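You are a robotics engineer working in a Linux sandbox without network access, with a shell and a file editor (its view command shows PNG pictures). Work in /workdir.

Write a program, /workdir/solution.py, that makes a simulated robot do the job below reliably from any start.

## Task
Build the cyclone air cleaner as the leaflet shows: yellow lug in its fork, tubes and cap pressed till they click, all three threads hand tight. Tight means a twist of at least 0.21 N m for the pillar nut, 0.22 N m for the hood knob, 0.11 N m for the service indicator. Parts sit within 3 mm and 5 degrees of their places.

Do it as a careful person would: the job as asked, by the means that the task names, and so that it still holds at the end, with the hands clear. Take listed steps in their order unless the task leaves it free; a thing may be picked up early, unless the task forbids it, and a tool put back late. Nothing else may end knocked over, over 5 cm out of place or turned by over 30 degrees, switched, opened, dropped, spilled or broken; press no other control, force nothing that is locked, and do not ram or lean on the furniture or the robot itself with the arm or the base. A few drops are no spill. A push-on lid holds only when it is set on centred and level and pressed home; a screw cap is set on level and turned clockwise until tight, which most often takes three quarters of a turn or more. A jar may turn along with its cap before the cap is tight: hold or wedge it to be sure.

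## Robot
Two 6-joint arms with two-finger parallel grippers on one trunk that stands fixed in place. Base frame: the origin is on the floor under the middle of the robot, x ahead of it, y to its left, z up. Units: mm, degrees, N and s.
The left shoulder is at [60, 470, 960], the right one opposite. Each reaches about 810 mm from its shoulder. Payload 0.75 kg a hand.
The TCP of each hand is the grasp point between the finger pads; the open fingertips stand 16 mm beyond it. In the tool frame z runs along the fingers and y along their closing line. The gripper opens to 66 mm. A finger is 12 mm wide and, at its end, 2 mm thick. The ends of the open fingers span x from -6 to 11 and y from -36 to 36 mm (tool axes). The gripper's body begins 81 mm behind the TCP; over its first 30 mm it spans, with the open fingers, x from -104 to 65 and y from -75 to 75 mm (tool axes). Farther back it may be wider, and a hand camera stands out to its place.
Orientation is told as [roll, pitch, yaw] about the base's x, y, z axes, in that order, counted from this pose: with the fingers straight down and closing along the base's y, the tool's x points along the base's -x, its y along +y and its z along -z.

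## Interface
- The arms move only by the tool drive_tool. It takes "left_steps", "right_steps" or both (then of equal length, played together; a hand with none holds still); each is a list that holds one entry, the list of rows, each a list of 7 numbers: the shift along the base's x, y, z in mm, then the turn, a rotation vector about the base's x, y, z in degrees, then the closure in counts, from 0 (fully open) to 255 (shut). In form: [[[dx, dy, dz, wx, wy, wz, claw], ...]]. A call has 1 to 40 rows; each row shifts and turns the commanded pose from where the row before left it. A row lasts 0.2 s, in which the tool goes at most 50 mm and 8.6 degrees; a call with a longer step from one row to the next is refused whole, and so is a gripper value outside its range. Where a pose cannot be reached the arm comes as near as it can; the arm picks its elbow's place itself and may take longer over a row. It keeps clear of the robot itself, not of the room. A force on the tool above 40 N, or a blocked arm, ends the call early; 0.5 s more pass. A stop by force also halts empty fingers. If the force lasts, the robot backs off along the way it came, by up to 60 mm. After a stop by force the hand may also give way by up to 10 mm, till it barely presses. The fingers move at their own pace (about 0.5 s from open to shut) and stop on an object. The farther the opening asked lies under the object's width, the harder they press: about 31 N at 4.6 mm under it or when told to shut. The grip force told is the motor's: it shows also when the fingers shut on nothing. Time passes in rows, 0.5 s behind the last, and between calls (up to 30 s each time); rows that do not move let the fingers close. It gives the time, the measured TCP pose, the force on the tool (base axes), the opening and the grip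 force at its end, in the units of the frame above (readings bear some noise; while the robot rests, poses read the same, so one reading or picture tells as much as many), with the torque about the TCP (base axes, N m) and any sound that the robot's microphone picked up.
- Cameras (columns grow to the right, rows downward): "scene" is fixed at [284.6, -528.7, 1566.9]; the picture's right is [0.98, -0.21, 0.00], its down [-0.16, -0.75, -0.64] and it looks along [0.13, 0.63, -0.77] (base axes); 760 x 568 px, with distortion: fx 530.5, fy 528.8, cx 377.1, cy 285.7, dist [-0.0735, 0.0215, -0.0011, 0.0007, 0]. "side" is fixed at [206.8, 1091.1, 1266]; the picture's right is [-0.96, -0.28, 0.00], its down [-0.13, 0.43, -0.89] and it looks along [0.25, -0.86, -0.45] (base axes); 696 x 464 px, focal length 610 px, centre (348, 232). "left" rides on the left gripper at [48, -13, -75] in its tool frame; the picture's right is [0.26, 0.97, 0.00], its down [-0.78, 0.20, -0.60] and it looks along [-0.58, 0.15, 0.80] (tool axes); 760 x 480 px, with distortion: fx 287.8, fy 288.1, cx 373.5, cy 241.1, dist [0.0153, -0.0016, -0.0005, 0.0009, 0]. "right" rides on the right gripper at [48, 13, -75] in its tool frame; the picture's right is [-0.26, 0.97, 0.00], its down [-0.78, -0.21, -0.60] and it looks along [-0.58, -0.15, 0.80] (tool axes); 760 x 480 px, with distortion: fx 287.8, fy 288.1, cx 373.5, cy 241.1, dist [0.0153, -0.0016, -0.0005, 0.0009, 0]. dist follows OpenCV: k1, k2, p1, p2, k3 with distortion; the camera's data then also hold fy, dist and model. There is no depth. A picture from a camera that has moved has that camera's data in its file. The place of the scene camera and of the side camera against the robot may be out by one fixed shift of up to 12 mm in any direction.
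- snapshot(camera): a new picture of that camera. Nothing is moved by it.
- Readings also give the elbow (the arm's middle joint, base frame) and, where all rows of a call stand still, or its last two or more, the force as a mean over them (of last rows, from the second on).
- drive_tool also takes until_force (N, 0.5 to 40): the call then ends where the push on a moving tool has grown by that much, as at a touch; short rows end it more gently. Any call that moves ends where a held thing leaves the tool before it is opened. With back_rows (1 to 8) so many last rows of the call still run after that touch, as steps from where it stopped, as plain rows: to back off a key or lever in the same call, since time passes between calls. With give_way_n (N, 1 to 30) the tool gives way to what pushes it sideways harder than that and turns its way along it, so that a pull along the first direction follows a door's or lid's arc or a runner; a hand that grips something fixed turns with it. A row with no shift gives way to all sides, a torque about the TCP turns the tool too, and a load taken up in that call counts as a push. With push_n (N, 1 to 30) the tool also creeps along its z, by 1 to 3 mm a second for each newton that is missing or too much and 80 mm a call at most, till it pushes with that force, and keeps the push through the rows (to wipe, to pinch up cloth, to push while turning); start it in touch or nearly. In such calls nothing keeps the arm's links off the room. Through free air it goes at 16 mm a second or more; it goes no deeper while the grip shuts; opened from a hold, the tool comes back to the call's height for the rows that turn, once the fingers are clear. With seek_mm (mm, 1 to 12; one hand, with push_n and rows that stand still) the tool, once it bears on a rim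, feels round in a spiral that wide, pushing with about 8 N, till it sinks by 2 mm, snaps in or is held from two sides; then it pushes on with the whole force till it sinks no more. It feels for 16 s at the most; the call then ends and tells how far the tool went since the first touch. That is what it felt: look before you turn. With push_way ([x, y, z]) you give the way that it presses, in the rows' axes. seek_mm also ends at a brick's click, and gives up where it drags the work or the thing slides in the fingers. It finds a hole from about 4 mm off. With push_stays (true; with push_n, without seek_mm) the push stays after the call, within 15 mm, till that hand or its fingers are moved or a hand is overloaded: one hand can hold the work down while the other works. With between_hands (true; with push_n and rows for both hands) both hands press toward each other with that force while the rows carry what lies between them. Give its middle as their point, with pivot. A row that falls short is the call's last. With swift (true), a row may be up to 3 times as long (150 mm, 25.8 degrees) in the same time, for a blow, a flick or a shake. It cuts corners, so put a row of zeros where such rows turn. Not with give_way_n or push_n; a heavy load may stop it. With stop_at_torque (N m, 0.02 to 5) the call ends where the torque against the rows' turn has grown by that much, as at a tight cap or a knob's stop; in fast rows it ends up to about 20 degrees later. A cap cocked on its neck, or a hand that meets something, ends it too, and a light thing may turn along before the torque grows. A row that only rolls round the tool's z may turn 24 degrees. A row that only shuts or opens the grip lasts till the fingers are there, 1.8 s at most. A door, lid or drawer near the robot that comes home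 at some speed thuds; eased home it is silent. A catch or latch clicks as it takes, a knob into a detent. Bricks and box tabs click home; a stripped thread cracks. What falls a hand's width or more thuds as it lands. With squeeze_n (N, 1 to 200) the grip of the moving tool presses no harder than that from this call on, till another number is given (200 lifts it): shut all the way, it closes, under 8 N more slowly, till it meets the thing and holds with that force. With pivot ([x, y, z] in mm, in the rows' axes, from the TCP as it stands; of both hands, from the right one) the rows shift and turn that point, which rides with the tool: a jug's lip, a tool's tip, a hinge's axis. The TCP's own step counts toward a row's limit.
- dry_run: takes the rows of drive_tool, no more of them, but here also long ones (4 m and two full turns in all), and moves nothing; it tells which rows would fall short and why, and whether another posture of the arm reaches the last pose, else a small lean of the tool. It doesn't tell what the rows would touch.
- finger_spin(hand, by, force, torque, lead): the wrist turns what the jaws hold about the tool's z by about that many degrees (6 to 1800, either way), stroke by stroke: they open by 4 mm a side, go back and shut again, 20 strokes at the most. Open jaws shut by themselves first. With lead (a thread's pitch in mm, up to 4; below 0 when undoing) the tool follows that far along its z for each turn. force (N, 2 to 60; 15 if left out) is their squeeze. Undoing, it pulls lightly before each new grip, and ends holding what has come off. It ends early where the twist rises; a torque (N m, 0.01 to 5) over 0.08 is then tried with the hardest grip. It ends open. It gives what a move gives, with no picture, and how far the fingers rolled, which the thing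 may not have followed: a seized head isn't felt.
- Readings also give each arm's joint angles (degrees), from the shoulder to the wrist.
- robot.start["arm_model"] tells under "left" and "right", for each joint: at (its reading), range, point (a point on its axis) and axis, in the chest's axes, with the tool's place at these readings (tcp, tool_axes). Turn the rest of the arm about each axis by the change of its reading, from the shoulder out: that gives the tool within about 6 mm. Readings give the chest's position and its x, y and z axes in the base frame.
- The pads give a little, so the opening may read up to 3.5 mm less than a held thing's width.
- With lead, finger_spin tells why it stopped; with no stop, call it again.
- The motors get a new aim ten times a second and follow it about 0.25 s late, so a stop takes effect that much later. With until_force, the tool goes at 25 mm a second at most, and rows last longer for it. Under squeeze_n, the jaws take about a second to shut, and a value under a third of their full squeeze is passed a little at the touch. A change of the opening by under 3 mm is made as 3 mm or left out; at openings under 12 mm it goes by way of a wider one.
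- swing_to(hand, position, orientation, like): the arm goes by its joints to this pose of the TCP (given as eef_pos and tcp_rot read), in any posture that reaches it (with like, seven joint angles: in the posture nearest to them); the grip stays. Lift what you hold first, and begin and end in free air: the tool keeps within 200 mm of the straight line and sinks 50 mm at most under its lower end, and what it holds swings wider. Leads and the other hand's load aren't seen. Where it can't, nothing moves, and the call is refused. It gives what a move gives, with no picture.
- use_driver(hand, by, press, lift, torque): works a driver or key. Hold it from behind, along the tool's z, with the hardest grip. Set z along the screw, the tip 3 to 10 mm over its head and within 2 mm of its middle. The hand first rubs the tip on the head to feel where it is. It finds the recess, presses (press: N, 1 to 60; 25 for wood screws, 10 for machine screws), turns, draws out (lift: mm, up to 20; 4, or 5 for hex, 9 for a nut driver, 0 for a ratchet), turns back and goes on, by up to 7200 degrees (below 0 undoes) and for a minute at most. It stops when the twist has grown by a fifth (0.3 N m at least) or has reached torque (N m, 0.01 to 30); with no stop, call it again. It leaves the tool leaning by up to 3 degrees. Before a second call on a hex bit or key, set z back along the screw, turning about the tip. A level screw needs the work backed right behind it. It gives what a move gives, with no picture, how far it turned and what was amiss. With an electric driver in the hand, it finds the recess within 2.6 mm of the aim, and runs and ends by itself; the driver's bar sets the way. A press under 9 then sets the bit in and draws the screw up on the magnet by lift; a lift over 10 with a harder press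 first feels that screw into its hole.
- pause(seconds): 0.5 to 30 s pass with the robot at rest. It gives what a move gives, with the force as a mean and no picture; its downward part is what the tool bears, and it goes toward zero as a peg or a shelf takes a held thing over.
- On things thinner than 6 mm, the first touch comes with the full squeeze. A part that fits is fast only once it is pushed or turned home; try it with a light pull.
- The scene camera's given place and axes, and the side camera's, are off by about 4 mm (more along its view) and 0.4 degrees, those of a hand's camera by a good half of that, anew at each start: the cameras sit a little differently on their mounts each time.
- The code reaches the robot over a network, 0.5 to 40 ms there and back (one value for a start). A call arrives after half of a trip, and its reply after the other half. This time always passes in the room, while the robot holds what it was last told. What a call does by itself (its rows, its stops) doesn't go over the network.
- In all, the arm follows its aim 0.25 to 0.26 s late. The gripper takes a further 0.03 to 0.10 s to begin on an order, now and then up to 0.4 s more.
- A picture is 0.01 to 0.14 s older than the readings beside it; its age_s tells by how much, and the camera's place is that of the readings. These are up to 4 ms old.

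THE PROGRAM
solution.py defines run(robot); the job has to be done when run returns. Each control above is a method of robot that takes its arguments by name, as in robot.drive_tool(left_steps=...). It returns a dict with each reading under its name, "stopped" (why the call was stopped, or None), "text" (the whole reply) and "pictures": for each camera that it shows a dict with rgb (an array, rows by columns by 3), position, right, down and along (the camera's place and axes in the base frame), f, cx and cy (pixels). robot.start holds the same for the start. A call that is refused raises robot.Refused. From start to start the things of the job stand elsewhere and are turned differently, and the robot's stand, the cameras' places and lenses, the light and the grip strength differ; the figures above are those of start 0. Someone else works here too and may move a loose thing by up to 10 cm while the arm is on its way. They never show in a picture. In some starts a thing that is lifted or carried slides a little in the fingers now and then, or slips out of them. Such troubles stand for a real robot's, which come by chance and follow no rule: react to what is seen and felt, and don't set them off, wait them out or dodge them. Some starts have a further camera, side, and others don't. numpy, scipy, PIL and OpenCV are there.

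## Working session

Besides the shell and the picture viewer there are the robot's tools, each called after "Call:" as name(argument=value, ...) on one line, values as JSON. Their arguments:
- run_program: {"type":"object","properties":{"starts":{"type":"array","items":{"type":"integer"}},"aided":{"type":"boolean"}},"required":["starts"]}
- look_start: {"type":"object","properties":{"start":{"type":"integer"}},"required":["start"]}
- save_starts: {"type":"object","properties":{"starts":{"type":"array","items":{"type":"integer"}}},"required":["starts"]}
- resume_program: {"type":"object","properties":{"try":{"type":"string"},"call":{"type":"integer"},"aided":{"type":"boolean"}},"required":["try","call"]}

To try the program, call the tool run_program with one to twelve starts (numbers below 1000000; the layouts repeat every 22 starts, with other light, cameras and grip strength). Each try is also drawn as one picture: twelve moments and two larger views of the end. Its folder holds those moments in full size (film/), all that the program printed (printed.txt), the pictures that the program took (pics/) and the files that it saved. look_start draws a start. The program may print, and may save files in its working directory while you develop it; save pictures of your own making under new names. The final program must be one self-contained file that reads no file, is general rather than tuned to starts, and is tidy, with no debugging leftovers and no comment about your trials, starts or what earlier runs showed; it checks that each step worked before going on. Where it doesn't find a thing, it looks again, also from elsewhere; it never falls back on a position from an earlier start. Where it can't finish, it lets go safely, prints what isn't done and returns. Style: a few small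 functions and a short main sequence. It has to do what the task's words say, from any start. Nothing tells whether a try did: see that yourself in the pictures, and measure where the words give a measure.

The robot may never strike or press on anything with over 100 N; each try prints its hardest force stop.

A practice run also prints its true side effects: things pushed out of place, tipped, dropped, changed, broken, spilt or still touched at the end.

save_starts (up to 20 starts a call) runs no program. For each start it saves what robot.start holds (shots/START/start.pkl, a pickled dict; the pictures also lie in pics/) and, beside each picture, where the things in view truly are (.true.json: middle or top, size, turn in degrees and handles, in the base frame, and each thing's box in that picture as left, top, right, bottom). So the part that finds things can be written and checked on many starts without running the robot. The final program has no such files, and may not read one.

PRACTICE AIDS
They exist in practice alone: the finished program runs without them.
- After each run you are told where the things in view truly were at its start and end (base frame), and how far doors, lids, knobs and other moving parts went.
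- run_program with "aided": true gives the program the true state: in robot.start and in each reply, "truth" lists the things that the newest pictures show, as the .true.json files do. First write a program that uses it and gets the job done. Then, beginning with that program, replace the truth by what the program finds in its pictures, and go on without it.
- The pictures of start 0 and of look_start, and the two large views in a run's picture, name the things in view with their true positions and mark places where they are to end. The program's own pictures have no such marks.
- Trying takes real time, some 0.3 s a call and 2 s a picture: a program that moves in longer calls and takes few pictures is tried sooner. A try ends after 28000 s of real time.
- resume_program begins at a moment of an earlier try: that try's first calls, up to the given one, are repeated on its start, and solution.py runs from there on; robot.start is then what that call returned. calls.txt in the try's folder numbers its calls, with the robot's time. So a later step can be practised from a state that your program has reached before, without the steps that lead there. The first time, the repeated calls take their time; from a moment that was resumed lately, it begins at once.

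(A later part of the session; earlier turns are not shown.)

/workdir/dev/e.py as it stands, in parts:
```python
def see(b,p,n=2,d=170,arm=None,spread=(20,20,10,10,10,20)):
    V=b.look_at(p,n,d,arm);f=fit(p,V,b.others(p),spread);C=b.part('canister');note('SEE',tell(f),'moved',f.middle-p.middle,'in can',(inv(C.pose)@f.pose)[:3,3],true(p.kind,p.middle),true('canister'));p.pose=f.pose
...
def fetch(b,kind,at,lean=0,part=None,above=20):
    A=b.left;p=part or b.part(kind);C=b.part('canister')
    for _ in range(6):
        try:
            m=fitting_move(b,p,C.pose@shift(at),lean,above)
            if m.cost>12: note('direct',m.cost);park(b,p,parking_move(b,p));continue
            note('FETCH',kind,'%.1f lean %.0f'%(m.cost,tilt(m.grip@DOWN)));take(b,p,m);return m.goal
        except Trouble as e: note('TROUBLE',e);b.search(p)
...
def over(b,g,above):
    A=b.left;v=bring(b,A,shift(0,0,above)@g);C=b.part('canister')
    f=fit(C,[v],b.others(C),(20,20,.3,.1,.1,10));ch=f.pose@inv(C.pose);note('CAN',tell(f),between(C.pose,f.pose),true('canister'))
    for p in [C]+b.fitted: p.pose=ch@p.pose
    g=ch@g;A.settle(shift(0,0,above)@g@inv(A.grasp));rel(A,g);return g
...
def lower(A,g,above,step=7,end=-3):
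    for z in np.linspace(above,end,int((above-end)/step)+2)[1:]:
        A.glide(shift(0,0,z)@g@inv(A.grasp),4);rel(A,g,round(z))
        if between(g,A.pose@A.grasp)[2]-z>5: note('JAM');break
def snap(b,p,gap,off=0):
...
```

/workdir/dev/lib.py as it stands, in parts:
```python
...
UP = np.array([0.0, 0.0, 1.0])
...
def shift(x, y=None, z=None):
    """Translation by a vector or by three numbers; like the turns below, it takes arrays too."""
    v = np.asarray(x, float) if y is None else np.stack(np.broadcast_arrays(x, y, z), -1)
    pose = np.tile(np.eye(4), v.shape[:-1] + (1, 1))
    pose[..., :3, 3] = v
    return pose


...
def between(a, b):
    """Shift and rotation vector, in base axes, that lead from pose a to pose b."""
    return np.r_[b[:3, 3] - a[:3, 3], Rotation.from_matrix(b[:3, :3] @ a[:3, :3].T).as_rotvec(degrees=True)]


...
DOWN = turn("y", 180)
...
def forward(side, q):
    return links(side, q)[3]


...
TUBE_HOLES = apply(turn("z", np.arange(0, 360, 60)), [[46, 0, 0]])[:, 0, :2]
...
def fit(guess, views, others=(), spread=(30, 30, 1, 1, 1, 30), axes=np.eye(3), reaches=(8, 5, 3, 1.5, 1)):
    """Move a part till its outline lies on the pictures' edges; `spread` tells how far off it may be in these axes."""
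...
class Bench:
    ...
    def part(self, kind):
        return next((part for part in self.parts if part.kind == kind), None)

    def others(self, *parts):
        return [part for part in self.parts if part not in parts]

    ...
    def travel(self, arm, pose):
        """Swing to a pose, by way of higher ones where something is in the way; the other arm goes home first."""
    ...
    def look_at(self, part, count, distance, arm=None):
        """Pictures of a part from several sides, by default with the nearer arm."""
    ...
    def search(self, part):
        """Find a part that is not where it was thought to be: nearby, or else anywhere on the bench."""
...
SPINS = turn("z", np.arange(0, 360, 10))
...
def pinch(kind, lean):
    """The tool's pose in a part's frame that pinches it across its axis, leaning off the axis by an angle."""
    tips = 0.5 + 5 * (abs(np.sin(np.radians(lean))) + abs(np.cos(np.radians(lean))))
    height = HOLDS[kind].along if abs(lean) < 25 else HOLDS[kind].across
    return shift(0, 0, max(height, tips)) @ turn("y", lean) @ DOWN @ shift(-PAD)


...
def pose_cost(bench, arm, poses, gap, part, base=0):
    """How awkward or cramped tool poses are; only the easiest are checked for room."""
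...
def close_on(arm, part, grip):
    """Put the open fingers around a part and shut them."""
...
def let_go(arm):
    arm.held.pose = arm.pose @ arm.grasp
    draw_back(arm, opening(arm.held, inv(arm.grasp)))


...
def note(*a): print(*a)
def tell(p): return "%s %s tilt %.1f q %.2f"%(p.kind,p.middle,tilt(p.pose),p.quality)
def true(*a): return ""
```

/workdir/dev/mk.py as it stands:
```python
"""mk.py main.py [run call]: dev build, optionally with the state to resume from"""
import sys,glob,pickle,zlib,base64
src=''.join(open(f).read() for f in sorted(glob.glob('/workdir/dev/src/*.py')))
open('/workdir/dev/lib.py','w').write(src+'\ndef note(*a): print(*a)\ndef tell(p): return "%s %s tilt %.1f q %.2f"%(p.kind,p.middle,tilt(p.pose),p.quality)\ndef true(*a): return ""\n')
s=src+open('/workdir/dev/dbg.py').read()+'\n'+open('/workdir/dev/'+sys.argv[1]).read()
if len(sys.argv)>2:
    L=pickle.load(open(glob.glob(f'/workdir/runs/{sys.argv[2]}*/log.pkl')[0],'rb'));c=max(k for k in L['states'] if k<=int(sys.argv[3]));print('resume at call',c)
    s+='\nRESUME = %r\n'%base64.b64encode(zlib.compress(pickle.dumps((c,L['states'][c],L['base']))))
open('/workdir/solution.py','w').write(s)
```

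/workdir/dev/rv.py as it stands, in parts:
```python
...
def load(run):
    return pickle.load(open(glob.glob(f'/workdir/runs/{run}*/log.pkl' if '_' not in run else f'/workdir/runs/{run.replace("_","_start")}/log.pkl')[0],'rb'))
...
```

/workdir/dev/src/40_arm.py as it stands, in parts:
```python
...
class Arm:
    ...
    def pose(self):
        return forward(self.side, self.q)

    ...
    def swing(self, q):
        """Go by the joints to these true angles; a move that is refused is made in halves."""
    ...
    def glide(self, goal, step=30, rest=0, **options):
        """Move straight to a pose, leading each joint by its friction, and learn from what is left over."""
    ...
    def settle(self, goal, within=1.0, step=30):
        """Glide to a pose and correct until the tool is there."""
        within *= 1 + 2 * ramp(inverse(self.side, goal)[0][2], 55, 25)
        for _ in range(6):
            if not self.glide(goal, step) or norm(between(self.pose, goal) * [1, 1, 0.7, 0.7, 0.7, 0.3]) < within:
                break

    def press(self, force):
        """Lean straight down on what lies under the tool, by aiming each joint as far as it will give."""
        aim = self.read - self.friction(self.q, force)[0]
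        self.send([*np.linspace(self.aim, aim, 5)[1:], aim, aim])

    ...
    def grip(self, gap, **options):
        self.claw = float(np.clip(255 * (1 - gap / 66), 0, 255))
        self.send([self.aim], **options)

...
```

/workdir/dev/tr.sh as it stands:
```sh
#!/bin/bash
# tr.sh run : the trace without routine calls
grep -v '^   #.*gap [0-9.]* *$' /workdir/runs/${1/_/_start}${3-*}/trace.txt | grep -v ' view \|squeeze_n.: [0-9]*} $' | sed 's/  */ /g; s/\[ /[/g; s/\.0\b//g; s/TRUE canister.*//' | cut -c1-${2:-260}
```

View /workdir/v/a.png

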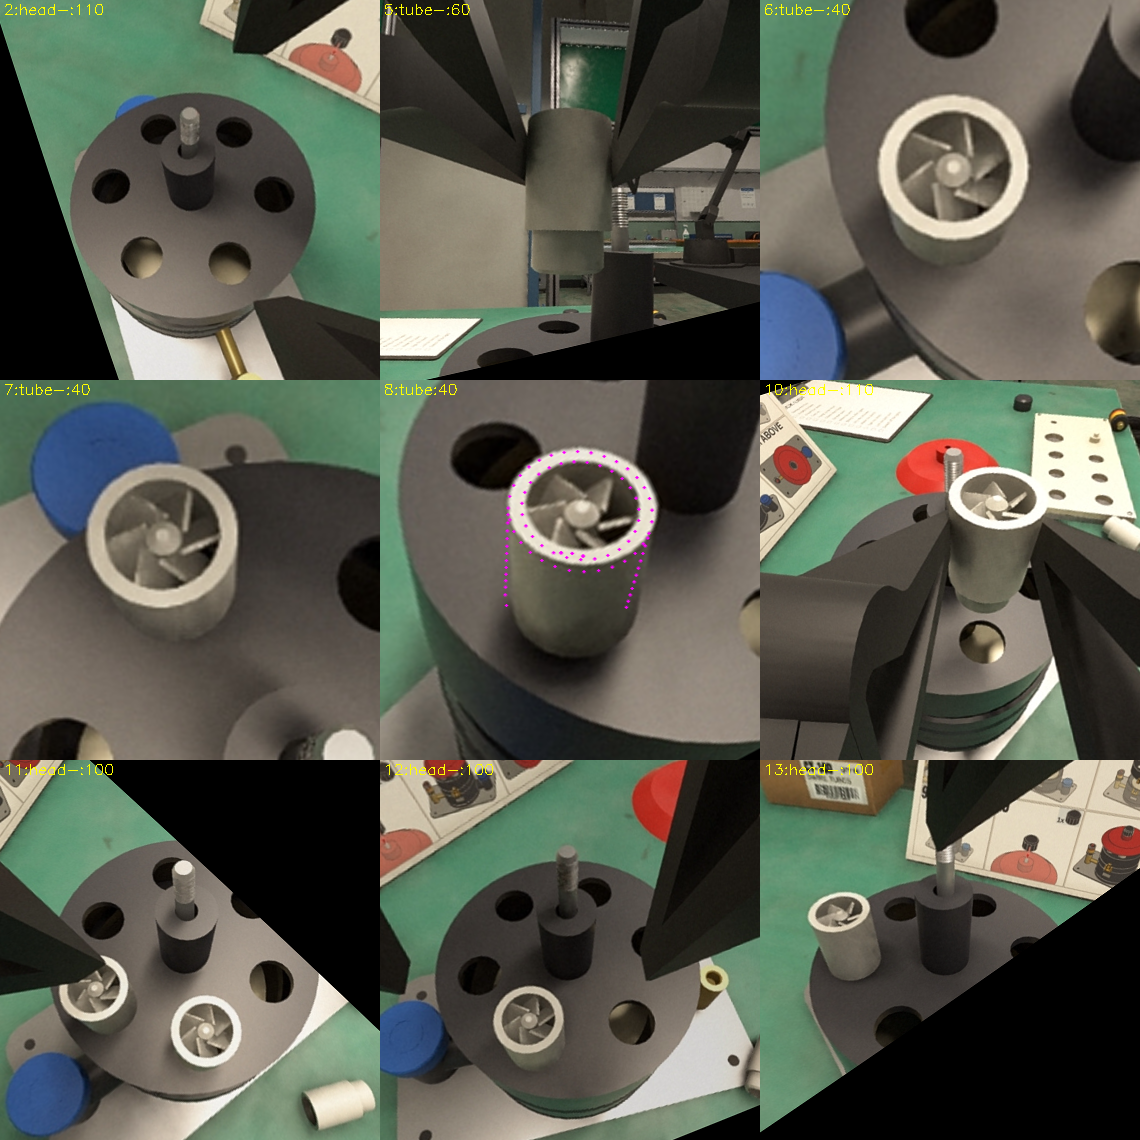

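```bash
cd /workdir/dev; sed -n '120,146p;193,220p' /workdir/runs/027*/trace.txt | sed 's/  */ /g; s/\[ /[/g' | cut -c1-150; python - <<'E'
import json,glob
d=json.load(open(glob.glob('/workdir/shots/0/pics/*scene.true.json')[0]))
for t in (d if isinstance(d,list) else d['things']):
    if 'tube' in t['name'] or 'knob' in t['name'] or 'indic' in t['name'] or 'hood' in t['name']: print(t)
E
```

```text
SEE tube [564.2 352.4 880. ] tilt 7.6 yaw -110.5 q 0.49 moved [1. -1.2 -2.1] in can [43.9 -4.8 118.5] TRUE tube [562.0, 351.0, 885.0] yaw 68.0 tilt 3 
 #891 1066s swing l p [561.4 347.5 1022.6] F [-6. 2. -2.] Mz -0.02 gap 66.0 
 #892 1068s swing l p [568.8 348.4 1007.7] F [3. -0. 2.] Mz -0.03 gap 66.0 
 #893 1069s swing l p [569.8 348.2 956.7] F [2. 0. 2.] Mz -0.03 gap 66.0 
 #894 1070s drive l 1 [0. 0. 0.] p [569.8 348.2 956.3] F [1. -0. 1.] Mz -0.04 gap 21.1 
 #895 1071s drive l 1 [-0.4 0.9 -35.6] p [570.9 347.8 928.5] F [1. -0. 1.] Mz 0.01 gap 21.1 
 #896 1071s drive l 1 [0.5 -0.1 14.6] p [570.8 348. 927.1] F [5. -1. 1.] Mz 0.02 gap 21.1 
 #897 1072s drive l 1 [-0.6 -0.4 0.6] p [570.7 349.9 925.2] F [7. -2. 1.] Mz 0.01 gap 21.1 
 #898 1073s drive l 1 [-3.6 0.2 0.9] p [567.2 347.9 925.9] F [3. -0. -1.] Mz -0.01 gap 21.1 
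 #899 1074s drive l 1 [10. -1.6 10.4] p [574.1 346.9 933. ] F [4. -1. -0.] Mz 0.0 gap 21.1 
 #900 1075s drive l 1 [-9.3 1.4 -9.5] p [566.2 349.9 927.6] F [6. -1. -1.] Mz -0.02 gap 21.1 
 #901 1076s drive l 4 [2.4 -1.1 -25.6] p [569.6 350.1 919.4] F [-0. -0. 1.] Mz -0.02 gap 21.1 
touch [0.4 1.4 -2. 0.4 -0.4 -0.1] [-0.3 -0.3 1.4]
 #902 1078s drive l 6 [0.4 2.2 2.9] p [569.1 349.7 916.8] F [-2. 0. 0.] Mz 0.01 gap 21.1 
press 10 [-0.1 1. -4.7 0.5 -0.1 -0.2] [-2.3 0.4 0.3] 
 #903 1079s drive l 6 [-1.6 -0.2 -7.2] p [568.6 349.1 914.5] F [-0. -0. 2.] Mz 0.04 gap 21.1 
press 15 [-0.6 0.4 -6.9 0.5 0.2 -0.3] [-0.3 -0.4 2.5] 
 #904 1081s drive l 6 [-1.6 -0.4 -6.8] p [567.5 348.9 913.6] F [-1. 1. 10.] Mz 0.01 gap 21.4 
press 20 [-1.7 0.2 -7.8 0.5 0.4 -0.1] [-1. 0.7 9.8] 
 #905 1083s drive l 6 [-2.3 0.1 -5.4] p [567.2 349.5 912.5] F [1. 0. 15.] Mz -0.02 gap 21.4 
press 25 [-2. 0.8 -8.9 0.6 0.5 -0.1] [0.9 0. 14.9] 
 #906 1085s drive l 6 [-1.5 0.8 -5.6] p [567.1 349.6 912.3] F [1. 0. 19.] Mz 0.01 gap 21.4 
press 30 [-2. 0.9 -9.1 0.6 0.5 -0.1] [0.6 0.4 18.6] 
 #907 1085s swing l p [567.2 349.4 913.4] F [-4. -0. 2.] Mz 0.02 gap 21.1 
 #908 1086s drive l 2 [1.7 -0.9 50.4] p [568.8 347.6 951.5] F [1. -0. -1.] Mz 0.01 gap 21.1 
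 #909 1087s drive l 1 [0. 0. 0.] p [568.7 347.8 954.9] F [1. -0. -2.] Mz -0.04 gap 66.0 
 #910 1088s swing l p [566.4 349.5 966.2] F [-0. -0. -1.] Mz 0.03 gap 66.0 
SEE tube [514.5 355.9 878.4] tilt 1.4 yaw -84.5 q 0.48 moved [-2.1 1.4 -1.7] in can [21.4 42.4 116.5] TRUE tube [516.0, 353.0, 883.0] yaw 119.0 tilt 3
 #949 1130s swing l p [528.2 388.1 1000.2] F [-0. -1. -2.] Mz 0.03 gap 66.0 
 #950 1131s swing l p [517.5 351. 995. ] F [6. -2. 2.] Mz -0.01 gap 66.0 
 #951 1132s swing l p [518.2 350.8 958.6] F [1. -0. 2.] Mz -0.02 gap 66.0 
 #952 1133s drive l 1 [0. 0. 0.] p [517.9 350.8 957.3] F [0. 0. 1.] Mz 0.01 gap 20.8 
 #953 1134s drive l 2 [-1.1 -2.8 -36.1] p [516.1 348.5 922.2] F [2. 0. 1.] Mz 0.0 gap 20.8 
 #954 1135s drive l 1 [-0.2 4.6 16.3] p [516.5 350.6 924. ] F [4. -1. -0.] Mz 0.0 gap 20.8 
 #955 1136s drive l 1 [-0.1 -0.1 0.8] p [515.8 350.9 924.1] F [2. -1. -1.] Mz 0.01 gap 20.8 
 #956 1136s drive l 1 [4.6 -4.1 6.6] p [516.7 350. 928.3] F [1. 1. -2.] Mz 0.01 gap 20.8 
 #957 1137s drive l 1 [-3.3 4.2 -22. ] p [517.5 350.3 923.7] F [0. -0. 1.] Mz 0.01 gap 20.8 
 #958 1138s drive l 1 [-1.5 0.3 15. ] p [515.7 350.8 923.4] F [4. -1. -1.] Mz 0.05 gap 20.8 
 #959 1139s drive l 3 [0.9 -0.3 -23.1] p [517.4 350.5 917.8] F [1. -1. 5.] Mz -0.02 gap 20.8 
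touch [1.1 -0. -1.6 -0. -0.1 0. ] [0.9 -0.7 5. ]
 #960 1141s drive l 6 [0.4 -1.5 3.2] p [517.6 350.5 917.6] F [-0. -0. 4.] Mz -0.02 gap 20.8 
press 10 [1.3 -0. -1.8 -0.1 -0.1 0. ] [-0.4 -0.1 4.2] 
 #961 1142s drive l 6 [-1. 0.3 -4.1] p [517.5 350.6 917.4] F [2. -0. 7.] Mz -0.01 gap 20.8 
press 15 [1.3 0.1 -1.9 -0. -0.1 0. ] [1.8 -0.1 6.6] 
 #962 1144s drive l 6 [-1.3 0.4 -4.1] p [517.6 351.1 917.1] F [1. 0. 8.] Mz -0.01 gap 20.8 
press 20 [1.3 0.5 -2.2 0.1 -0.2 -0. ] [1.1 0.4 8.4] 
 #963 1146s drive l 6 [-1.2 0.8 -4.2] p [515.5 351.8 907.4] F [0. -0. 3.] Mz 0.0 gap 20.5 
press 25 [-0.8 1.2 -12. 0.5 0.9 0. ] [0.5 -0.3 3.3] 
 #964 1148s drive l 6 [-3.3 0.9 -13.3] p [515.1 350.7 906.5] F [-1. -0. 16.] Mz 0.03 gap 20.5 
press 30 [-1.2 0.1 -12.9 0.6 1. -0.1] [-1.4 -0.3 16. ] 
 #965 1148s swing l p [514.9 350.5 906.7] F [-1. 0. 2.] Mz 0.01 gap 20.5 
 #966 1149s drive l 2 [2. 0.9 53.7] p [516. 350.5 951.7] F [0. -1. -1.] Mz 0.01 gap 20.8 
 #967 1150s drive l 1 [0. 0. 0.] p [516.2 350.7 954.3] F [2. -0. -1.] Mz -0.03 gap 65.7 
 #968 1151s swing l p [513.9 351.3 961.1] F [0. -1. -2.] Mz -0.01 gap 65.7 
 #970 view 12
{'name': 'rain hood', 'centre': [607.0, -1.0, 758.0], 'size': [164.0, 164.0, 36.0], 'yaw': -87.0, 'tilt': 0, 'foot_top_z': [740.0, 776.0], 'box': [442, 290, 529, 361]}
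{'name': 'hood knob', 'centre': [505.0, -251.0, 751.0], 'size': [36.0, 36.0, 22.0], 'yaw': 6.0, 'tilt': 0, 'foot_top_z': [740.0, 762.0], 'box': [464, 443, 490, 470]}
{'name': 'service indicator', 'centre': [330.0, -194.0, 754.0], 'size': [28.0, 28.0, 47.0], 'yaw': 91.0, 'tilt': 90, 'foot_top_z': [740.0, 768.0], 'box': [351, 429, 372, 462]}
{'name': 'swirl tube', 'centre': [346.0, 214.0, 752.0], 'size': [27.0, 27.0, 46.0], 'yaw': -68.0, 'tilt': 90, 'foot_top_z': [735.0, 770.0], 'box': [319, 248, 344, 268]}
{'name': 'swirl tube', 'centre': [409.0, 343.0, 752.0], 'size': [27.0, 27.0, 46.0], 'yaw': -57.0, 'tilt': 90, 'foot_top_z': [735.0, 770.0], 'box': [340, 208, 362, 222]}
{'name': 'swirl tube', 'centre': [366.0, 115.0, 752.0], 'size': [27.0, 27.0, 46.0], 'yaw': 45.0, 'tilt': 90, 'foot_top_z': [735.0, 770.0], 'box': [336, 282, 362, 302]}
{'name': 'swirl tube', 'centre': [346.0, 328.0, 752.0], 'size': [27.0, 27.0, 46.0], 'yaw': -101.0, 'tilt': 90, 'foot_top_z': [735.0, 770.0], 'box': [318, 216, 334, 228]}
{'name': 'swirl tube', 'centre': [422.0, 236.0, 753.0], 'size': [27.0, 27.0, 46.0], 'yaw': 178.0, 'tilt': 90, 'foot_top_z': [740.0, 767.0], 'box': [356, 236, 376, 258]}
{'name': 'swirl tube', 'centre': [394.0, 286.0, 753.0], 'size': [27.0, 27.0, 46.0], 'yaw': 44.0, 'tilt': 90, 'foot_top_z': [740.0, 767.0], 'box': [336, 224, 359, 238]}
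```

```bash
cd /workdir/dev; export OMP_NUM_THREADS=1 OPENBLAS_NUM_THREADS=1
cat >> e3.py <<'E'
def recan(b,n=2):
    C=b.part('canister');V=b.look_at(C,n,260,b.left);f=fit(C,V,b.others(C),(20,20,.3,.1,.1,10));ch=f.pose@inv(C.pose);note('RECAN',tell(f),between(C.pose,f.pose),true('canister').replace('TRUE','T'))
    for p in [C]+b.fitted: p.pose=ch@p.pose
def bear(A,g):
    A.heard=''
    for F in (12,20,28,35,42,49):
        A.press(F);note('press',F,between(g,A.pose),A.force,A.gap,A.heard)
        if A.heard or A.force[2]>30: break
    A.swing(A.q)
def snap(b,p,gap,off=0):
    A=b.left;top=p.pose[:3,3]+UP*p.height
    G=shift(top)@SPINS@DOWN@shift(-3.6+off,0,-16);g=G[pose_cost(b,A,G,gap,p).argmin()]
    b.travel(A,shift(0,0,30)@g);A.grip(gap);A.settle(shift(0,0,6)@g,1.5)
    for z in (-3,-7,-11,-15):
        A.glide(shift(0,0,z)@g,3);note('touch',between(g,A.pose),A.force)
        if A.force[2]>5: break
    bear(A,g);A.glide(shift(0,0,5)@g,2);note('up',A.force,A.heard);A.glide(shift(0,0,30)@g);A.grip(66)
def regrip(b,p):
    A=b.left;G=SPINS@pinch(p.kind,0);gr=G[pose_cost(b,A,p.pose@G,38,p).argmin()]
    b.travel(A,shift(0,0,40)@p.pose@gr);close_on(A,p,gr);bear(A,A.pose);let_go(A)
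E
cat > m1.py <<'E'
def main(b):
    A=b.left;C=b.part('canister');n=b.part('nut');n.pose=C.pose@shift(0,0,96.5);b.fitted.append(n);recan(b)
    for _ in range(3):
        try: g=over(b,fetch(b,'head',(0,0,78),30,above=131),131);break
        except Trouble as e: note('TROUBLE',e);A.grip(66);b.search(b.part('head'))
    lower(A,g,131,12,-3);let_go(A);H=b.part('head');see(b,H,d=220);b.fitted.append(H)
    z=(inv(C.pose)@H.pose)[2,3]
    if z>81: return
    for k,(at,t) in enumerate(list(zip(TUBE_HOLES,[p for p in b.parts if p.kind=='tube']))[:3]):
        g=over(b,fetch(b,'tube',(inv(C.pose)@H.pose@shift(*at,36))[:3,3],90,t),17);lower(A,g,17,4)
        if k==2: bear(A,A.pose)
        let_go(A);see(b,t,1);t.pose=g;b.fitted.append(t)
        if k==0: snap(b,t,0)
        if k==1: regrip(b,t)
        see(b,t,2);t.pose=g
    b.travel(A,forward(A.side,A.home))
E
cat e3.py m1.py > e.py; python mk.py e.py 022 999
```

```text
resume at call 803
```

Call:
resume_program(try="022_start0", call=803, aided=true)

```text
start 0: the program ran to its end; ended at 1020 s after 46 calls; force stops 0; side effects: none; picture: runs/028_start0/film.png
truly, at the start (base frame, mm): cleaner canister middle [602.0, 262.0, 794.0], turned 57.0 degrees; safety element middle [514.0, 507.0, 769.0], turned -169.0 degrees; main element middle [487.0, 630.0, 782.0], turned 91.0 degrees; sealing washer middle [394.0, -118.0, 765.0], turned -81.0 degrees; cyclone head middle [647.0, 532.0, 786.0], turned -97.0 degrees; rain hood middle [607.0, -1.0, 758.0], turned -87.0 degrees; pillar nut middle [621.0, -179.0, 751.0], turned -130.0 degrees; hood knob middle [505.0, -251.0, 751.0], turned 6.0 degrees; service indicator middle [330.0, -194.0, 754.0], turned 91.0 degrees; transit cap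 middle [397.0, -257.0, 747.0], turned 86.0 degrees; swirl tube middle [346.0, 214.0, 752.0], turned -68.0 degrees; swirl tube middle [409.0, 343.0, 752.0], turned -57.0 degrees; swirl tube middle [366.0, 115.0, 752.0], turned 45.0 degrees; swirl tube middle [346.0, 328.0, 752.0], turned -101.0 degrees; swirl tube middle [422.0, 236.0, 753.0], turned 178.0 degrees; swirl tube middle [394.0, 286.0, 753.0], turned 44.0 degrees
truly, at the end (base frame, mm): cleaner canister middle [540.0, 310.0, 794.0], turned 55.0 degrees; main element middle [537.0, 310.0, 790.0], turned 44.0 degrees; sealing washer middle [537.0, 311.0, 834.0], turned 67.0 degrees; cyclone head middle [542.0, 308.0, 864.0], turned 56.0 degrees; rain hood middle [607.0, -1.0, 758.0], turned -87.0 degrees; pillar nut middle [537.0, 311.0, 890.0], turned -169.0 degrees; hood knob middle [505.0, -251.0, 751.0], turned 6.0 degrees; service indicator middle [330.0, -194.0, 754.0], turned 91.0 degrees; transit cap middle [600.0, 402.0, 798.0], turned -32.0 degrees; swirl tube middle [346.0, 214.0, 752.0], turned -68.0 degrees; swirl tube middle [409.0, 343.0, 752.0], turned -57.0 degrees; swirl tube middle [366.0, 115.0, 752.0], turned 45.0 degrees; swirl tube middle [346.0, 328.0, 752.0], turned -101.0 degrees; swirl tube middle [402.0, 235.0, 752.0], turned -170.0 degrees; swirl tube middle [394.0, 286.0, 753.0], turned 44.0 degrees; leaflet middle [874.0, 252.0, 873.0], turned -91.0 degrees
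```

```bash
cd /workdir/dev; ./tr.sh 028 200 | grep -iv refused | head -100
```

```text
RECAN canister [537.1 314.2 792.8] tilt 0.2 yaw 55.5 q 0.56 [-2.4 -0.6 -0.1 -0. -0.1 -3.7] T canister [540, 310, 794] yaw 55 tilt 0
FETCH head 1.3 lean 10
hover head [650.7 534.7 784.1] tilt 0.3 yaw -96.3 q 0.44 moved [-0.2 0.1 0.2] TRUE head [647, 532, 786] yaw -97 tilt 0
gap 25.4 grasp off [-2.3 3. 2.3 -0.5 -0.5 -0.3]
in hand q 0.50 0.56 [0.6 0.8 -1.1 -0.2 0.1 -0.1] [0.5 0.9 -1.5 -0.3 -0.1 -0.2] head [536. 315.5 1026.2] tilt 0.6 yaw 55.5 q 0.56 TRUE head [539, 310, 1028] yaw 56 tilt 1
CAN canister [537.1 314.2 792.8] tilt 0.2 yaw 55.5 q 0.00 [0. 0. 0. 0. 0. 0.] 
 rel [-0.2 0. 128.7 0.2 0.3 0.2] F [7.6 -3.6 0.3]
 rel 120 [0.3 0. 118.1 0.3 0.4 0. ] F [6.7 -3. -0.2]
 rel 109 [-0.2 0.6 105.9 0.3 0.4 -0.1] F [7.4 -2.8 -0.2]
 rel 98 [-0.1 -0.3 97.7 -0.2 0.4 0.2] F [6.4 -2.9 0.3]
 rel 86 [-0.1 -0.9 86.1 -0.2 -0.1 0. ] F [5.9 -2.4 -0.4]
 rel 75 [0.6 -0.4 77.9 -0.1 -0.6 -0.3] F [6.9 -3.4 1.8]
 rel 64 [0. 0.2 59.6 0.2 0.2 0.2] F [1.2 0. 6.1]
 rel 53 [-0. -0. 53.9 0.2 0.1 0.1] F [6.5 -1.9 -0.6]
 rel 42 [0.9 -0.4 47.5 -0.1 -0.6 0.1] F [5. -1.8 -0.5]
JAM
SEE head [540.2 313.7 906.3] tilt 4.4 yaw 57.4 q 0.10 moved [2.4 -0.3 -4. ] in can [2.1 -6.1 121.6] TRUE head [542, 308, 864] yaw 56 tilt 0 
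```

```bash
cd /workdir/dev; export OMP_NUM_THREADS=1 OPENBLAS_NUM_THREADS=1; sed -i "s/if between(g,A.pose@A.grasp)\[2\]-z>5: note/if A.force[2]>10: note/" e3.py
cat > m1.py <<'E'
def main(b):
    A=b.left;C=b.part('canister');H=b.part('head');H.pose=C.pose@shift(0,0,78);b.fitted.append(H);recan(b);see(b,H,d=220,spread=(3,3,1,1,1,3))
    for k,(at,t) in enumerate(list(zip(TUBE_HOLES,[p for p in b.parts if p.kind=='tube']))[:3]):
        g=over(b,fetch(b,'tube',(inv(C.pose)@H.pose@shift(*at,36))[:3,3],90,t),17);lower(A,g,17,4)
        if k==2: bear(A,A.pose)
        let_go(A);see(b,t,1);t.pose=g;b.fitted.append(t)
        if k==0: snap(b,t,0)
        if k==1: regrip(b,t)
        see(b,t,2);t.pose=g
    b.travel(A,forward(A.side,A.home))
E
cat e3.py m1.py > e.py; python mk.py e.py 028 999
```

```text
resume at call 846
```

Call:
resume_program(try="028_start0", call=846, aided=true)

```text
start 0: the program ran to its end; ended at 1197 s after 167 calls; force stops 0; side effects: none; picture: runs/029_start0/film.png
truly, at the start (base frame, mm): cleaner canister middle [602.0, 262.0, 794.0], turned 57.0 degrees; safety element middle [514.0, 507.0, 769.0], turned -169.0 degrees; main element middle [487.0, 630.0, 782.0], turned 91.0 degrees; sealing washer middle [394.0, -118.0, 765.0], turned -81.0 degrees; cyclone head middle [647.0, 532.0, 786.0], turned -97.0 degrees; rain hood middle [607.0, -1.0, 758.0], turned -87.0 degrees; pillar nut middle [621.0, -179.0, 751.0], turned -130.0 degrees; hood knob middle [505.0, -251.0, 751.0], turned 6.0 degrees; service indicator middle [330.0, -194.0, 754.0], turned 91.0 degrees; transit cap middle [397.0, -257.0, 747.0], turned 86.0 degrees; swirl tube middle [346.0, 214.0, 752.0], turned -68.0 degrees;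 swirl tube middle [409.0, 343.0, 752.0], turned -57.0 degrees; swirl tube middle [366.0, 115.0, 752.0], turned 45.0 degrees; swirl tube middle [346.0, 328.0, 752.0], turned -101.0 degrees; swirl tube middle [422.0, 236.0, 753.0], turned 178.0 degrees; swirl tube middle [394.0, 286.0, 753.0], turned 44.0 degrees
truly, at the end (base frame, mm): cleaner canister middle [540.0, 310.0, 794.0], turned 55.0 degrees; main element middle [537.0, 310.0, 790.0], turned 44.0 degrees; sealing washer middle [537.0, 311.0, 834.0], turned 67.0 degrees; cyclone head middle [540.0, 308.0, 864.0], turned 56.0 degrees; rain hood middle [607.0, -1.0, 758.0], turned -87.0 degrees; pillar nut middle [537.0, 311.0, 890.0], turned -169.0 degrees; hood knob middle [505.0, -251.0, 751.0], turned 6.0 degrees; service indicator middle [330.0, -194.0, 754.0], turned 91.0 degrees; transit cap middle [600.0, 402.0, 798.0], turned -32.0 degrees; swirl tube middle [516.0, 353.0, 877.0], turned 121.0 degrees; swirl tube middle [409.0, 343.0, 752.0], turned -57.0 degrees; swirl tube middle [489.0, 314.0, 877.0], turned -92.0 degrees; swirl tube middle [346.0, 328.0, 752.0], turned -101.0 degrees; swirl tube middle [402.0, 235.0, 752.0], turned -170.0 degrees; swirl tube middle [563.0, 350.0, 877.0], turned 74.0 degrees
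```

```bash
cd /workdir/dev; ./tr.sh 029 200 | grep -iv refused | head -100
```

```text
RECAN canister [537.2 313.9 793. ] tilt 0.2 yaw 55.5 q 0.42 [0. -0.3 0.2 -0. -0. 0. ] T canister [540, 310, 794] yaw 55 tilt 0
SEE head [538.4 313.7 862.2] tilt 0.3 yaw 56 q 0.63 moved [1.1 -0.4 -0.8] in can [0.3 -1. 77.2] TRUE head [542, 308, 864] yaw 56 tilt 0 
FETCH tube 6.4 lean 75
hover tube [393.7 287. 752.3] tilt 90.2 yaw -41.2 q 0.60 moved [-0.2 -0.8 -0. ] TRUE tube [394, 286, 753] yaw 44 tilt 90
gap 25.4 grasp off [-0.3 0.1 0.7 0.6 0.3 0.1]
in hand q 0.22 0.22 [0.5 0. -0.2 0. 0. -0. ] [1.2 -0.3 -2.1 0. 0.9 -0. ] tube [566.1 350.8 927.8] tilt 1.3 yaw -104.4 q 0.22 TRUE tube [566, 348, 930] yaw 75 tilt 1
CAN canister [537.2 313.9 793. ] tilt 0.2 yaw 55.5 q 0.00 [0. 0. 0. 0. 0. 0.] 
 rel [0. -0.3 15.8 -0. 0. -0.3] F [-2.2 -0.4 0.8]
 rel 14 [-0.1 -0. 14.8 0. -0.2 -0.2] F [1.3 0.2 1.1]
 rel 10 [-0.4 0.1 10.4 0. 0.1 -0.1] F [-1. 0.6 1.7]
 rel 7 [0.1 0.3 7.3 -0.1 0.1 0.2] F [0.1 0.2 0.8]
 rel 4 [0.1 -0. 2.8 0.1 -0.1 -0.1] F [-4.7 -1.4 1.8]
 rel 0 [-0. -0.2 1.2 0.1 0. -0.1] F [-4.5 -0.3 3.1]
 rel -3 [0.9 -0.1 1.3 -0. -0.3 -0.1] F [-3.5 0.4 3.9]
SEE tube [568.6 348.9 871.6] tilt 8.3 yaw -104.4 q 0.51 moved [3.6 -2.9 -4.6] in can [46.1 -9.4 110. ] TRUE tube [564, 349, 878] yaw 74 tilt 0 
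touch [-0.3 -1.2 0.1 -0.3 0. -0.5] [-2.8 0.4 6.9]
press 12 [-0.2 -1.2 0.1 -0.3 0. -0.5] [-1.4 0.3 6. ] 0 
press 20 [-0.1 -1.2 -0.1 -0.3 -0.1 -0.5] [0.6 -0.2 11.4] 0 
press 28 [-0. -1.1 -0.3 -0.3 -0. -0.4] [-1. 0.2 16.6] 0 
 #908 1088s drive l 6 [-1.8 0.6 -6.6] p [566.7 347.7 914.7] F [-1. -0. 20.] Mz -0.02 gap 0 {'heard': 'snap'}
press 35 [-0.4 -0.8 -1.5 -0.3 0.2 -0.4] [-1. -0.1 20. ] 0 snap
up [0.2 -0.6 -1.7] snap
SEE tube [564.6 352.6 875.2] tilt 0.4 yaw -104.5 q 0.50 moved [0.4 0.7 0.3] in can [47.4 -0.7 113.4] TRUE tube [564, 349, 877] yaw 74 tilt 0 
FETCH tube 3.7 lean 75
hover tube [346.6 214.9 750.9] tilt 91 yaw -150.7 q 0.45 moved [0.3 -0.6 0.1] TRUE tube [346, 214, 752] yaw -68 tilt 90
gap 23.9 grasp off [-0.9 -0.6 -1. -0. -0.1 0.5]
in hand q 0.49 0.54 [-0.6 0.3 -0.2 0. 0.2 0.1] [-0.2 0.3 -0.5 0.1 0.7 0.3] tube [519.4 354.9 925.8] tilt 1.6 yaw -84.5 q 0.54 TRUE tube [519, 352, 928] yaw 118 tilt 2
CAN canister [536.5 313.7 793. ] tilt 0.2 yaw 55.5 q 0.48 [-0.6 -0.2 -0. -0. -0. -0. ] 
 rel [0.9 0. 17.3 -0. -0.1 0. ] F [1.1 -0.3 -0.2]
 rel 14 [-0.1 -0.1 13.9 -0.1 0.2 -0. ] F [0.8 0.5 0.8]
 rel 10 [-1. -0.2 10. 0. 0.2 -0. ] F [0.3 -0.5 1.1]
 rel 7 [-0. 0.3 6.9 -0. -0.1 -0.1] F [-4.6 -0.2 0.6]
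 rel 4 [0.6 0.4 4.4 0.1 -0. -0.1] F [-4.2 0.5 1.5]
 rel 0 [0.5 0.5 1.1 0.1 -0.3 0.4] F [2. 1.2 2.8]
 rel -3 [0.6 0.4 1.1 -0.7 -0.1 -0.1] F [-3.7 0.7 5.7]
SEE tube [519. 354.2 874.5] tilt 3.9 yaw -84.5 q 0.51 moved [0.8 -1.4 -1.8] in can [22.4 36.1 112.6] TRUE tube [518, 353, 878] yaw 117 tilt 0 
gap 24.2 grasp off [-0. 0. -0.4 0. 0. -0. ]
press 12 [0.2 -0.1 -0.1 -0. -0.1 0. ] [2. -0.4 8.1] 24.2 
press 20 [0.1 -0.1 -0.2 -0. -0.1 0. ] [1.4 -0.1 11.1] 24.2 
 #960 1144s drive l 6 [-2.4 0.6 -6.3] p [520.2 350.7 897.3] F [1. -0. 16.] Mz -0.07 gap 24.2 {'heard': 'snap'}
press 28 [0.1 0.3 -1.5 -0. -0. -0.1] [1.2 -0. 16. ] 24.2 snap
SEE tube [517.5 356.1 874.9] tilt 1.1 yaw -84.7 q 0.55 moved [-0.3 0.9 1.1] in can [23.7 40.1 113. ] TRUE tube [517, 353, 877] yaw 121 tilt 0 
FETCH tube 3.5 lean 75
hover tube [367.5 117.3 751.3] tilt 90.4 yaw -26.4 q 0.60 moved [1. 0.1 0.1] TRUE tube [366, 115, 752] yaw 45 tilt 90
gap 24.2 grasp off [1.2 -1. 0.8 0.2 0.2 0.3]
in hand q 0.35 0.60 [0.8 0.3 0.4 0. 0.6 0.1] [0.9 0.4 2.6 0. 2.8 0.1] tube [494.9 316.6 927. ] tilt 3.2 yaw 65.3 q 0.60 TRUE tube [494, 314, 929] yaw -92 tilt 4
CAN canister [534.6 313.3 793. ] tilt 0.2 yaw 55.4 q 0.34 [-1.9 -0.4 -0. 0. 0. -0.1] 
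 rel [0.8 -0.1 16.9 -0.2 -0.2 0.1] F [3.3 -3. -1.6]
 rel 14 [-0. 0.6 14.4 -0.1 0.1 -0.2] F [0.3 -0.6 0.3]
 rel 10 [0.4 -0.2 10.2 0.1 0.1 -0.1] F [-1.9 2.6 2.5]
 rel 7 [0.4 -0.3 5.9 -0.1 -0.4 0.1] F [0.6 -0.5 1.5]
 rel 4 [-0.1 -0.3 3.6 0.1 0.1 -0.1] F [1.9 0.4 2.2]
 rel 0 [0. 0.2 1.1 -0. -0.1 -0.3] F [2.4 -2.8 5.5]
 rel -3 [0.4 0.2 0.9 0.1 -0.2 -0.2] F [-2.8 2.9 8.6]
press 12 [-0. 0. 0. -0.3 0.2 0.1] [1.2 -0.1 11.2] 23.9 
 #997 1181s drive l 6 [-4. -0.1 -9.7] p [482.6 303.9 883.8] F [3. 0. 17.] Mz -0.04 gap 23.9 {'heard': 'snap'}
press 20 [0.2 -0.1 -0.5 -1. 0.5 0.3] [3.5 0.1 16.7] 23.9 snap
SEE tube [494.5 315.8 871.4] tilt 8.3 yaw 65.9 q 0.57 moved [4.3 -0.7 -4.5] in can [-20.5 31.2 109.6] TRUE tube [489, 314, 877] yaw -92 tilt 0 
SEE tube [490.5 317. 875.3] tilt 0.2 yaw 65.4 q 0.51 moved [0.4 0.5 -0.1] in can [-22.3 38.5 113.1] TRUE tube [489, 314, 877] yaw -92 tilt 0 
```

```bash
cd /workdir/dev
cat sv.py t_find.py par.sh t3.py ../tr.py; ls *.pkl cache 2>/dev/null | head
```

```text
import glob,pickle,cv2,numpy as np,sys
np.set_printoptions(precision=2,suppress=True,linewidth=200)
sys.path.insert(0,'/workdir')
from tr import truth
def raw(i):
    f=[f for n in('008','009','010') for f in glob.glob(f'/workdir/runs/{n}_start{i}/log.pkl')][0]
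    L=pickle.load(open(f,'rb'))
    for r in L: r['pic']['rgb']=cv2.imdecode(r['pic']['rgb'],1)
    return L
def sheet(ims,cols,fn='/workdir/v/a.png',s=1):
    ims=[cv2.resize(np.ascontiguousarray(i),None,fx=s,fy=s,interpolation=cv2.INTER_AREA) for i in ims];ims+=[np.zeros_like(ims[0])]*(-len(ims)%cols)
    a=np.vstack([np.hstack(ims[i:i+cols]) for i in range(0,len(ims),cols)])
    cv2.imwrite(fn,a[...,::-1] if a.ndim==3 else a)
def lab(im,t,s=.5): return cv2.putText(np.ascontiguousarray(im),str(t),(3,int(28*s)),0,s,(255,255,0),1+int(s))
import lib
class FA(lib.Arm):
    def __init__(s,n): s.name=n;s.side=1 if n=='right' else -1;s.error=np.zeros(12);s.gain=np.ones(3)
def views(i,cal=True):
    A={n:FA(n) for n in('left','right')};V=[];lev=None
    if cal:
        c,lev=pickle.load(open(f'/tmp/cal{i}.pkl','rb'))
        for a,e in zip(A.values(),c): a.error=e
    for r in raw(i):
        a=A[r['name']];a.read=r['read'];a.gap=r['gap'];V.append(lib.View(a,r['pic']))
    return list(A.values()),V,lev
def zoom(v,c,half,n=380,draw=None):
    c=np.array(c,float);z=lib.unit(c-v.eye);x=lib.unit(np.cross(z,[0,0,1]));y=np.cross(z,x);d=np.linalg.norm(c-v.eye)
    u=(np.arange(n)-n/2)*2*half/n;P=c+u[None,:,None]*x+u[:,None,None]*y
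    im=cv2.remap(v.rgb,v.project(P).astype(np.float32),None,cv2.INTER_CUBIC)
    for pts,col in (draw or []):
        r=pts-v.eye;r=r*(d/(r@z))[:,None]
        for a,b in zip(r@x,r@y): cv2.circle(im,(int((a*n/2/half+n/2)*16),int((b*n/2/half+n/2)*16)),16,col,-1,cv2.LINE_AA,4)
    return im
def vis(part,v,others=()):
    p,t=part.outline(v.eye);d=np.linalg.norm(p-v.eye,axis=1)
    return p[lib.cast([part,*others],v.eye,lib.unit(p-v.eye))[0]>d-1.5]
def old():
    import c0
    A={n:FA(n) for n in('left','right')};V=[]
    for n,a in A.items(): a.error=np.array(c0.CAL0[n])
    for r in pickle.load(open('/workdir/runs/005_start0/log.pkl','rb')):
        a=A[r['cam']];a.read=r['q'];a.gap=r['state'][r['cam']+'_finger_gap'];V.append(lib.View(a,r['pictures'][r['cam']]))
    return list(A.values()),V
NAMES={'cleaner canister':'canister','cyclone head':'head','hood knob':'knob','pillar nut':'nut','rain hood':'hood','sealing washer':'washer','service indicator':'indicator','swirl tube':'tube','transit cap':'cap'}
def tru(i): return [dict(t,kind=NAMES.get(t['name'],t['name']),c=np.array(t['centre'])) for t in truth(i)]

from lib import Part,shift,turn,fit,norm,tilt,bearing,unit,apply,inv
def mk(kind,c,yaw=0,tl=0):
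    p=Part(kind,np.eye(4));p.pose=shift(c)@turn('z',yaw)@turn('y',tl)@shift(0,{'head':5,'canister':3}.get(kind,0),-p.height/2);return p
def show(p,v,others=(),half=None,n=380): return zoom(v,p.middle,half or p.size*1.25,n,[(vis(p,v,others),(255,0,255))])
from sv import *
import time
for i in map(int,sys.argv[1:]):
    A,V,_=views(i,False);T=tru(i);t0=time.time();M=pickle.load(open(f'/tmp/m{i}.pkl','rb'));lev0=lev=lib.calibrate(A,V,M)
    C=lib.Chart(V,lev,(210,-560),(900,880));K=[];o=[]
    for k in lib.SHAPES:
        if k=='cap': e0=np.r_[A[0].error,A[1].error];lev=lib.sharpen(A,V,M,K,lev);C=lib.Chart(V,lev,(210,-560),(900,880))
        f=C.find(k,K,6 if k=='tube' else 1);K+=f;o.append((k,f,C.rest[0].quality if C.rest else 0))
    mid=lambda p:apply(p.pose,[0,{'head':-5,'canister':-3}.get(p.kind,0),p.height/2])[0]
    P=np.array([mid(p) for p in K[1:]]);Q=np.array([min([t['c'] for t in T if t['kind']==p.kind],key=lambda c:norm(c-p.middle)) for p in K[1:]]);g=norm(P-Q,axis=1)<25
    R=lib.Rotation.align_vectors(P[g]-P[g].mean(0),Q[g]-Q[g].mean(0))[0];E=norm(R.apply(Q-Q[g].mean(0))+P[g].mean(0)-P,axis=1);txt=''
    for k,f,r in o:
        e=[E[K.index(p)-1]*(k!='rack')+sum(abs(lib.wrap(bearing(p.pose[:3,0])-t['yaw']))/2 for t in T if t['kind']==k and k in('head','canister')) for p in f]
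        txt+=' %s %d/%d%s'%(k[:3],min([p.quality for p in f]or[0])*100,r*100,' ERR%d'%max(e or[99]) if max(e or[99])>3 else '')
    print(i,'%.0fs lev %.1f %+.1f'%(time.time()-t0,lev,lev-lev0),'rot',R.as_rotvec(degrees=True).round(1),'rms %.1f'%np.sqrt(np.mean(E[g]**2)),txt,flush=True)
    pickle.dump([(p.kind,p.pose,p.quality) for p in K],open(f'/tmp/parts{i}.pkl','wb'));pickle.dump(([a.error for a in A],lev),open(f'/tmp/cal{i}.pkl','wb'))
#!/bin/bash
# par.sh script.py : run over the 22 layouts on two cores
export OMP_NUM_THREADS=1 OPENBLAS_NUM_THREADS=1; cd /workdir/dev
python $1 $(seq 0 10) > /tmp/o1 2>&1 & python $1 $(seq 11 21) > /tmp/o2 2>&1; wait; cat /tmp/o1 /tmp/o2
from sv import *
ims=[]
for a in sys.argv[1:]:
    i,k=a.split(':');i=int(i);k=[n for n in lib.SHAPES if n.startswith(k)][0]
    A,V,lev=views(i);T=tru(i);K=[Part(*p) for p in pickle.load(open(f'/tmp/parts{i}.pkl','rb'))]
    s=np.median([p.middle-[t for t in T if t['kind']==p.kind][0]['c'] for p in K if p.kind in('hood','cap','washer','safety element')],0)
    F=[p for p in K if p.kind==k];TT=[t for t in T if t['kind']==k]
    p=max(F,key=lambda p:min(norm(p.middle-s-t['c']) for t in TT));t=max(TT,key=lambda t:min(norm(p.middle-s-t['c']) for p in F))
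    O=[o for o in K if o is not p];ims.append(lab(show(p,lib.best_views(V,p,O)[0],O,p.size*1.6,250),a+' %.2f z%.0f t%.0f'%(p.quality,p.middle[2]-lev,tilt(p.pose))))
    g=lib.placed(k,t['c']+s);ims+=[zoom(v,g.middle,g.size*1.6,250) for v in lib.best_views(V,g,O)[:2]]
sheet(ims,6)
import json,glob
def truth(i):
    seen={}
    for f in sorted(glob.glob(f'/workdir/shots/{i}/pics/*.true.json')):
        for t in json.load(open(f))['things']:
            seen[(t['name'],tuple(t['centre']))]=t
    return [t for k,t in sorted(seen.items())]
```

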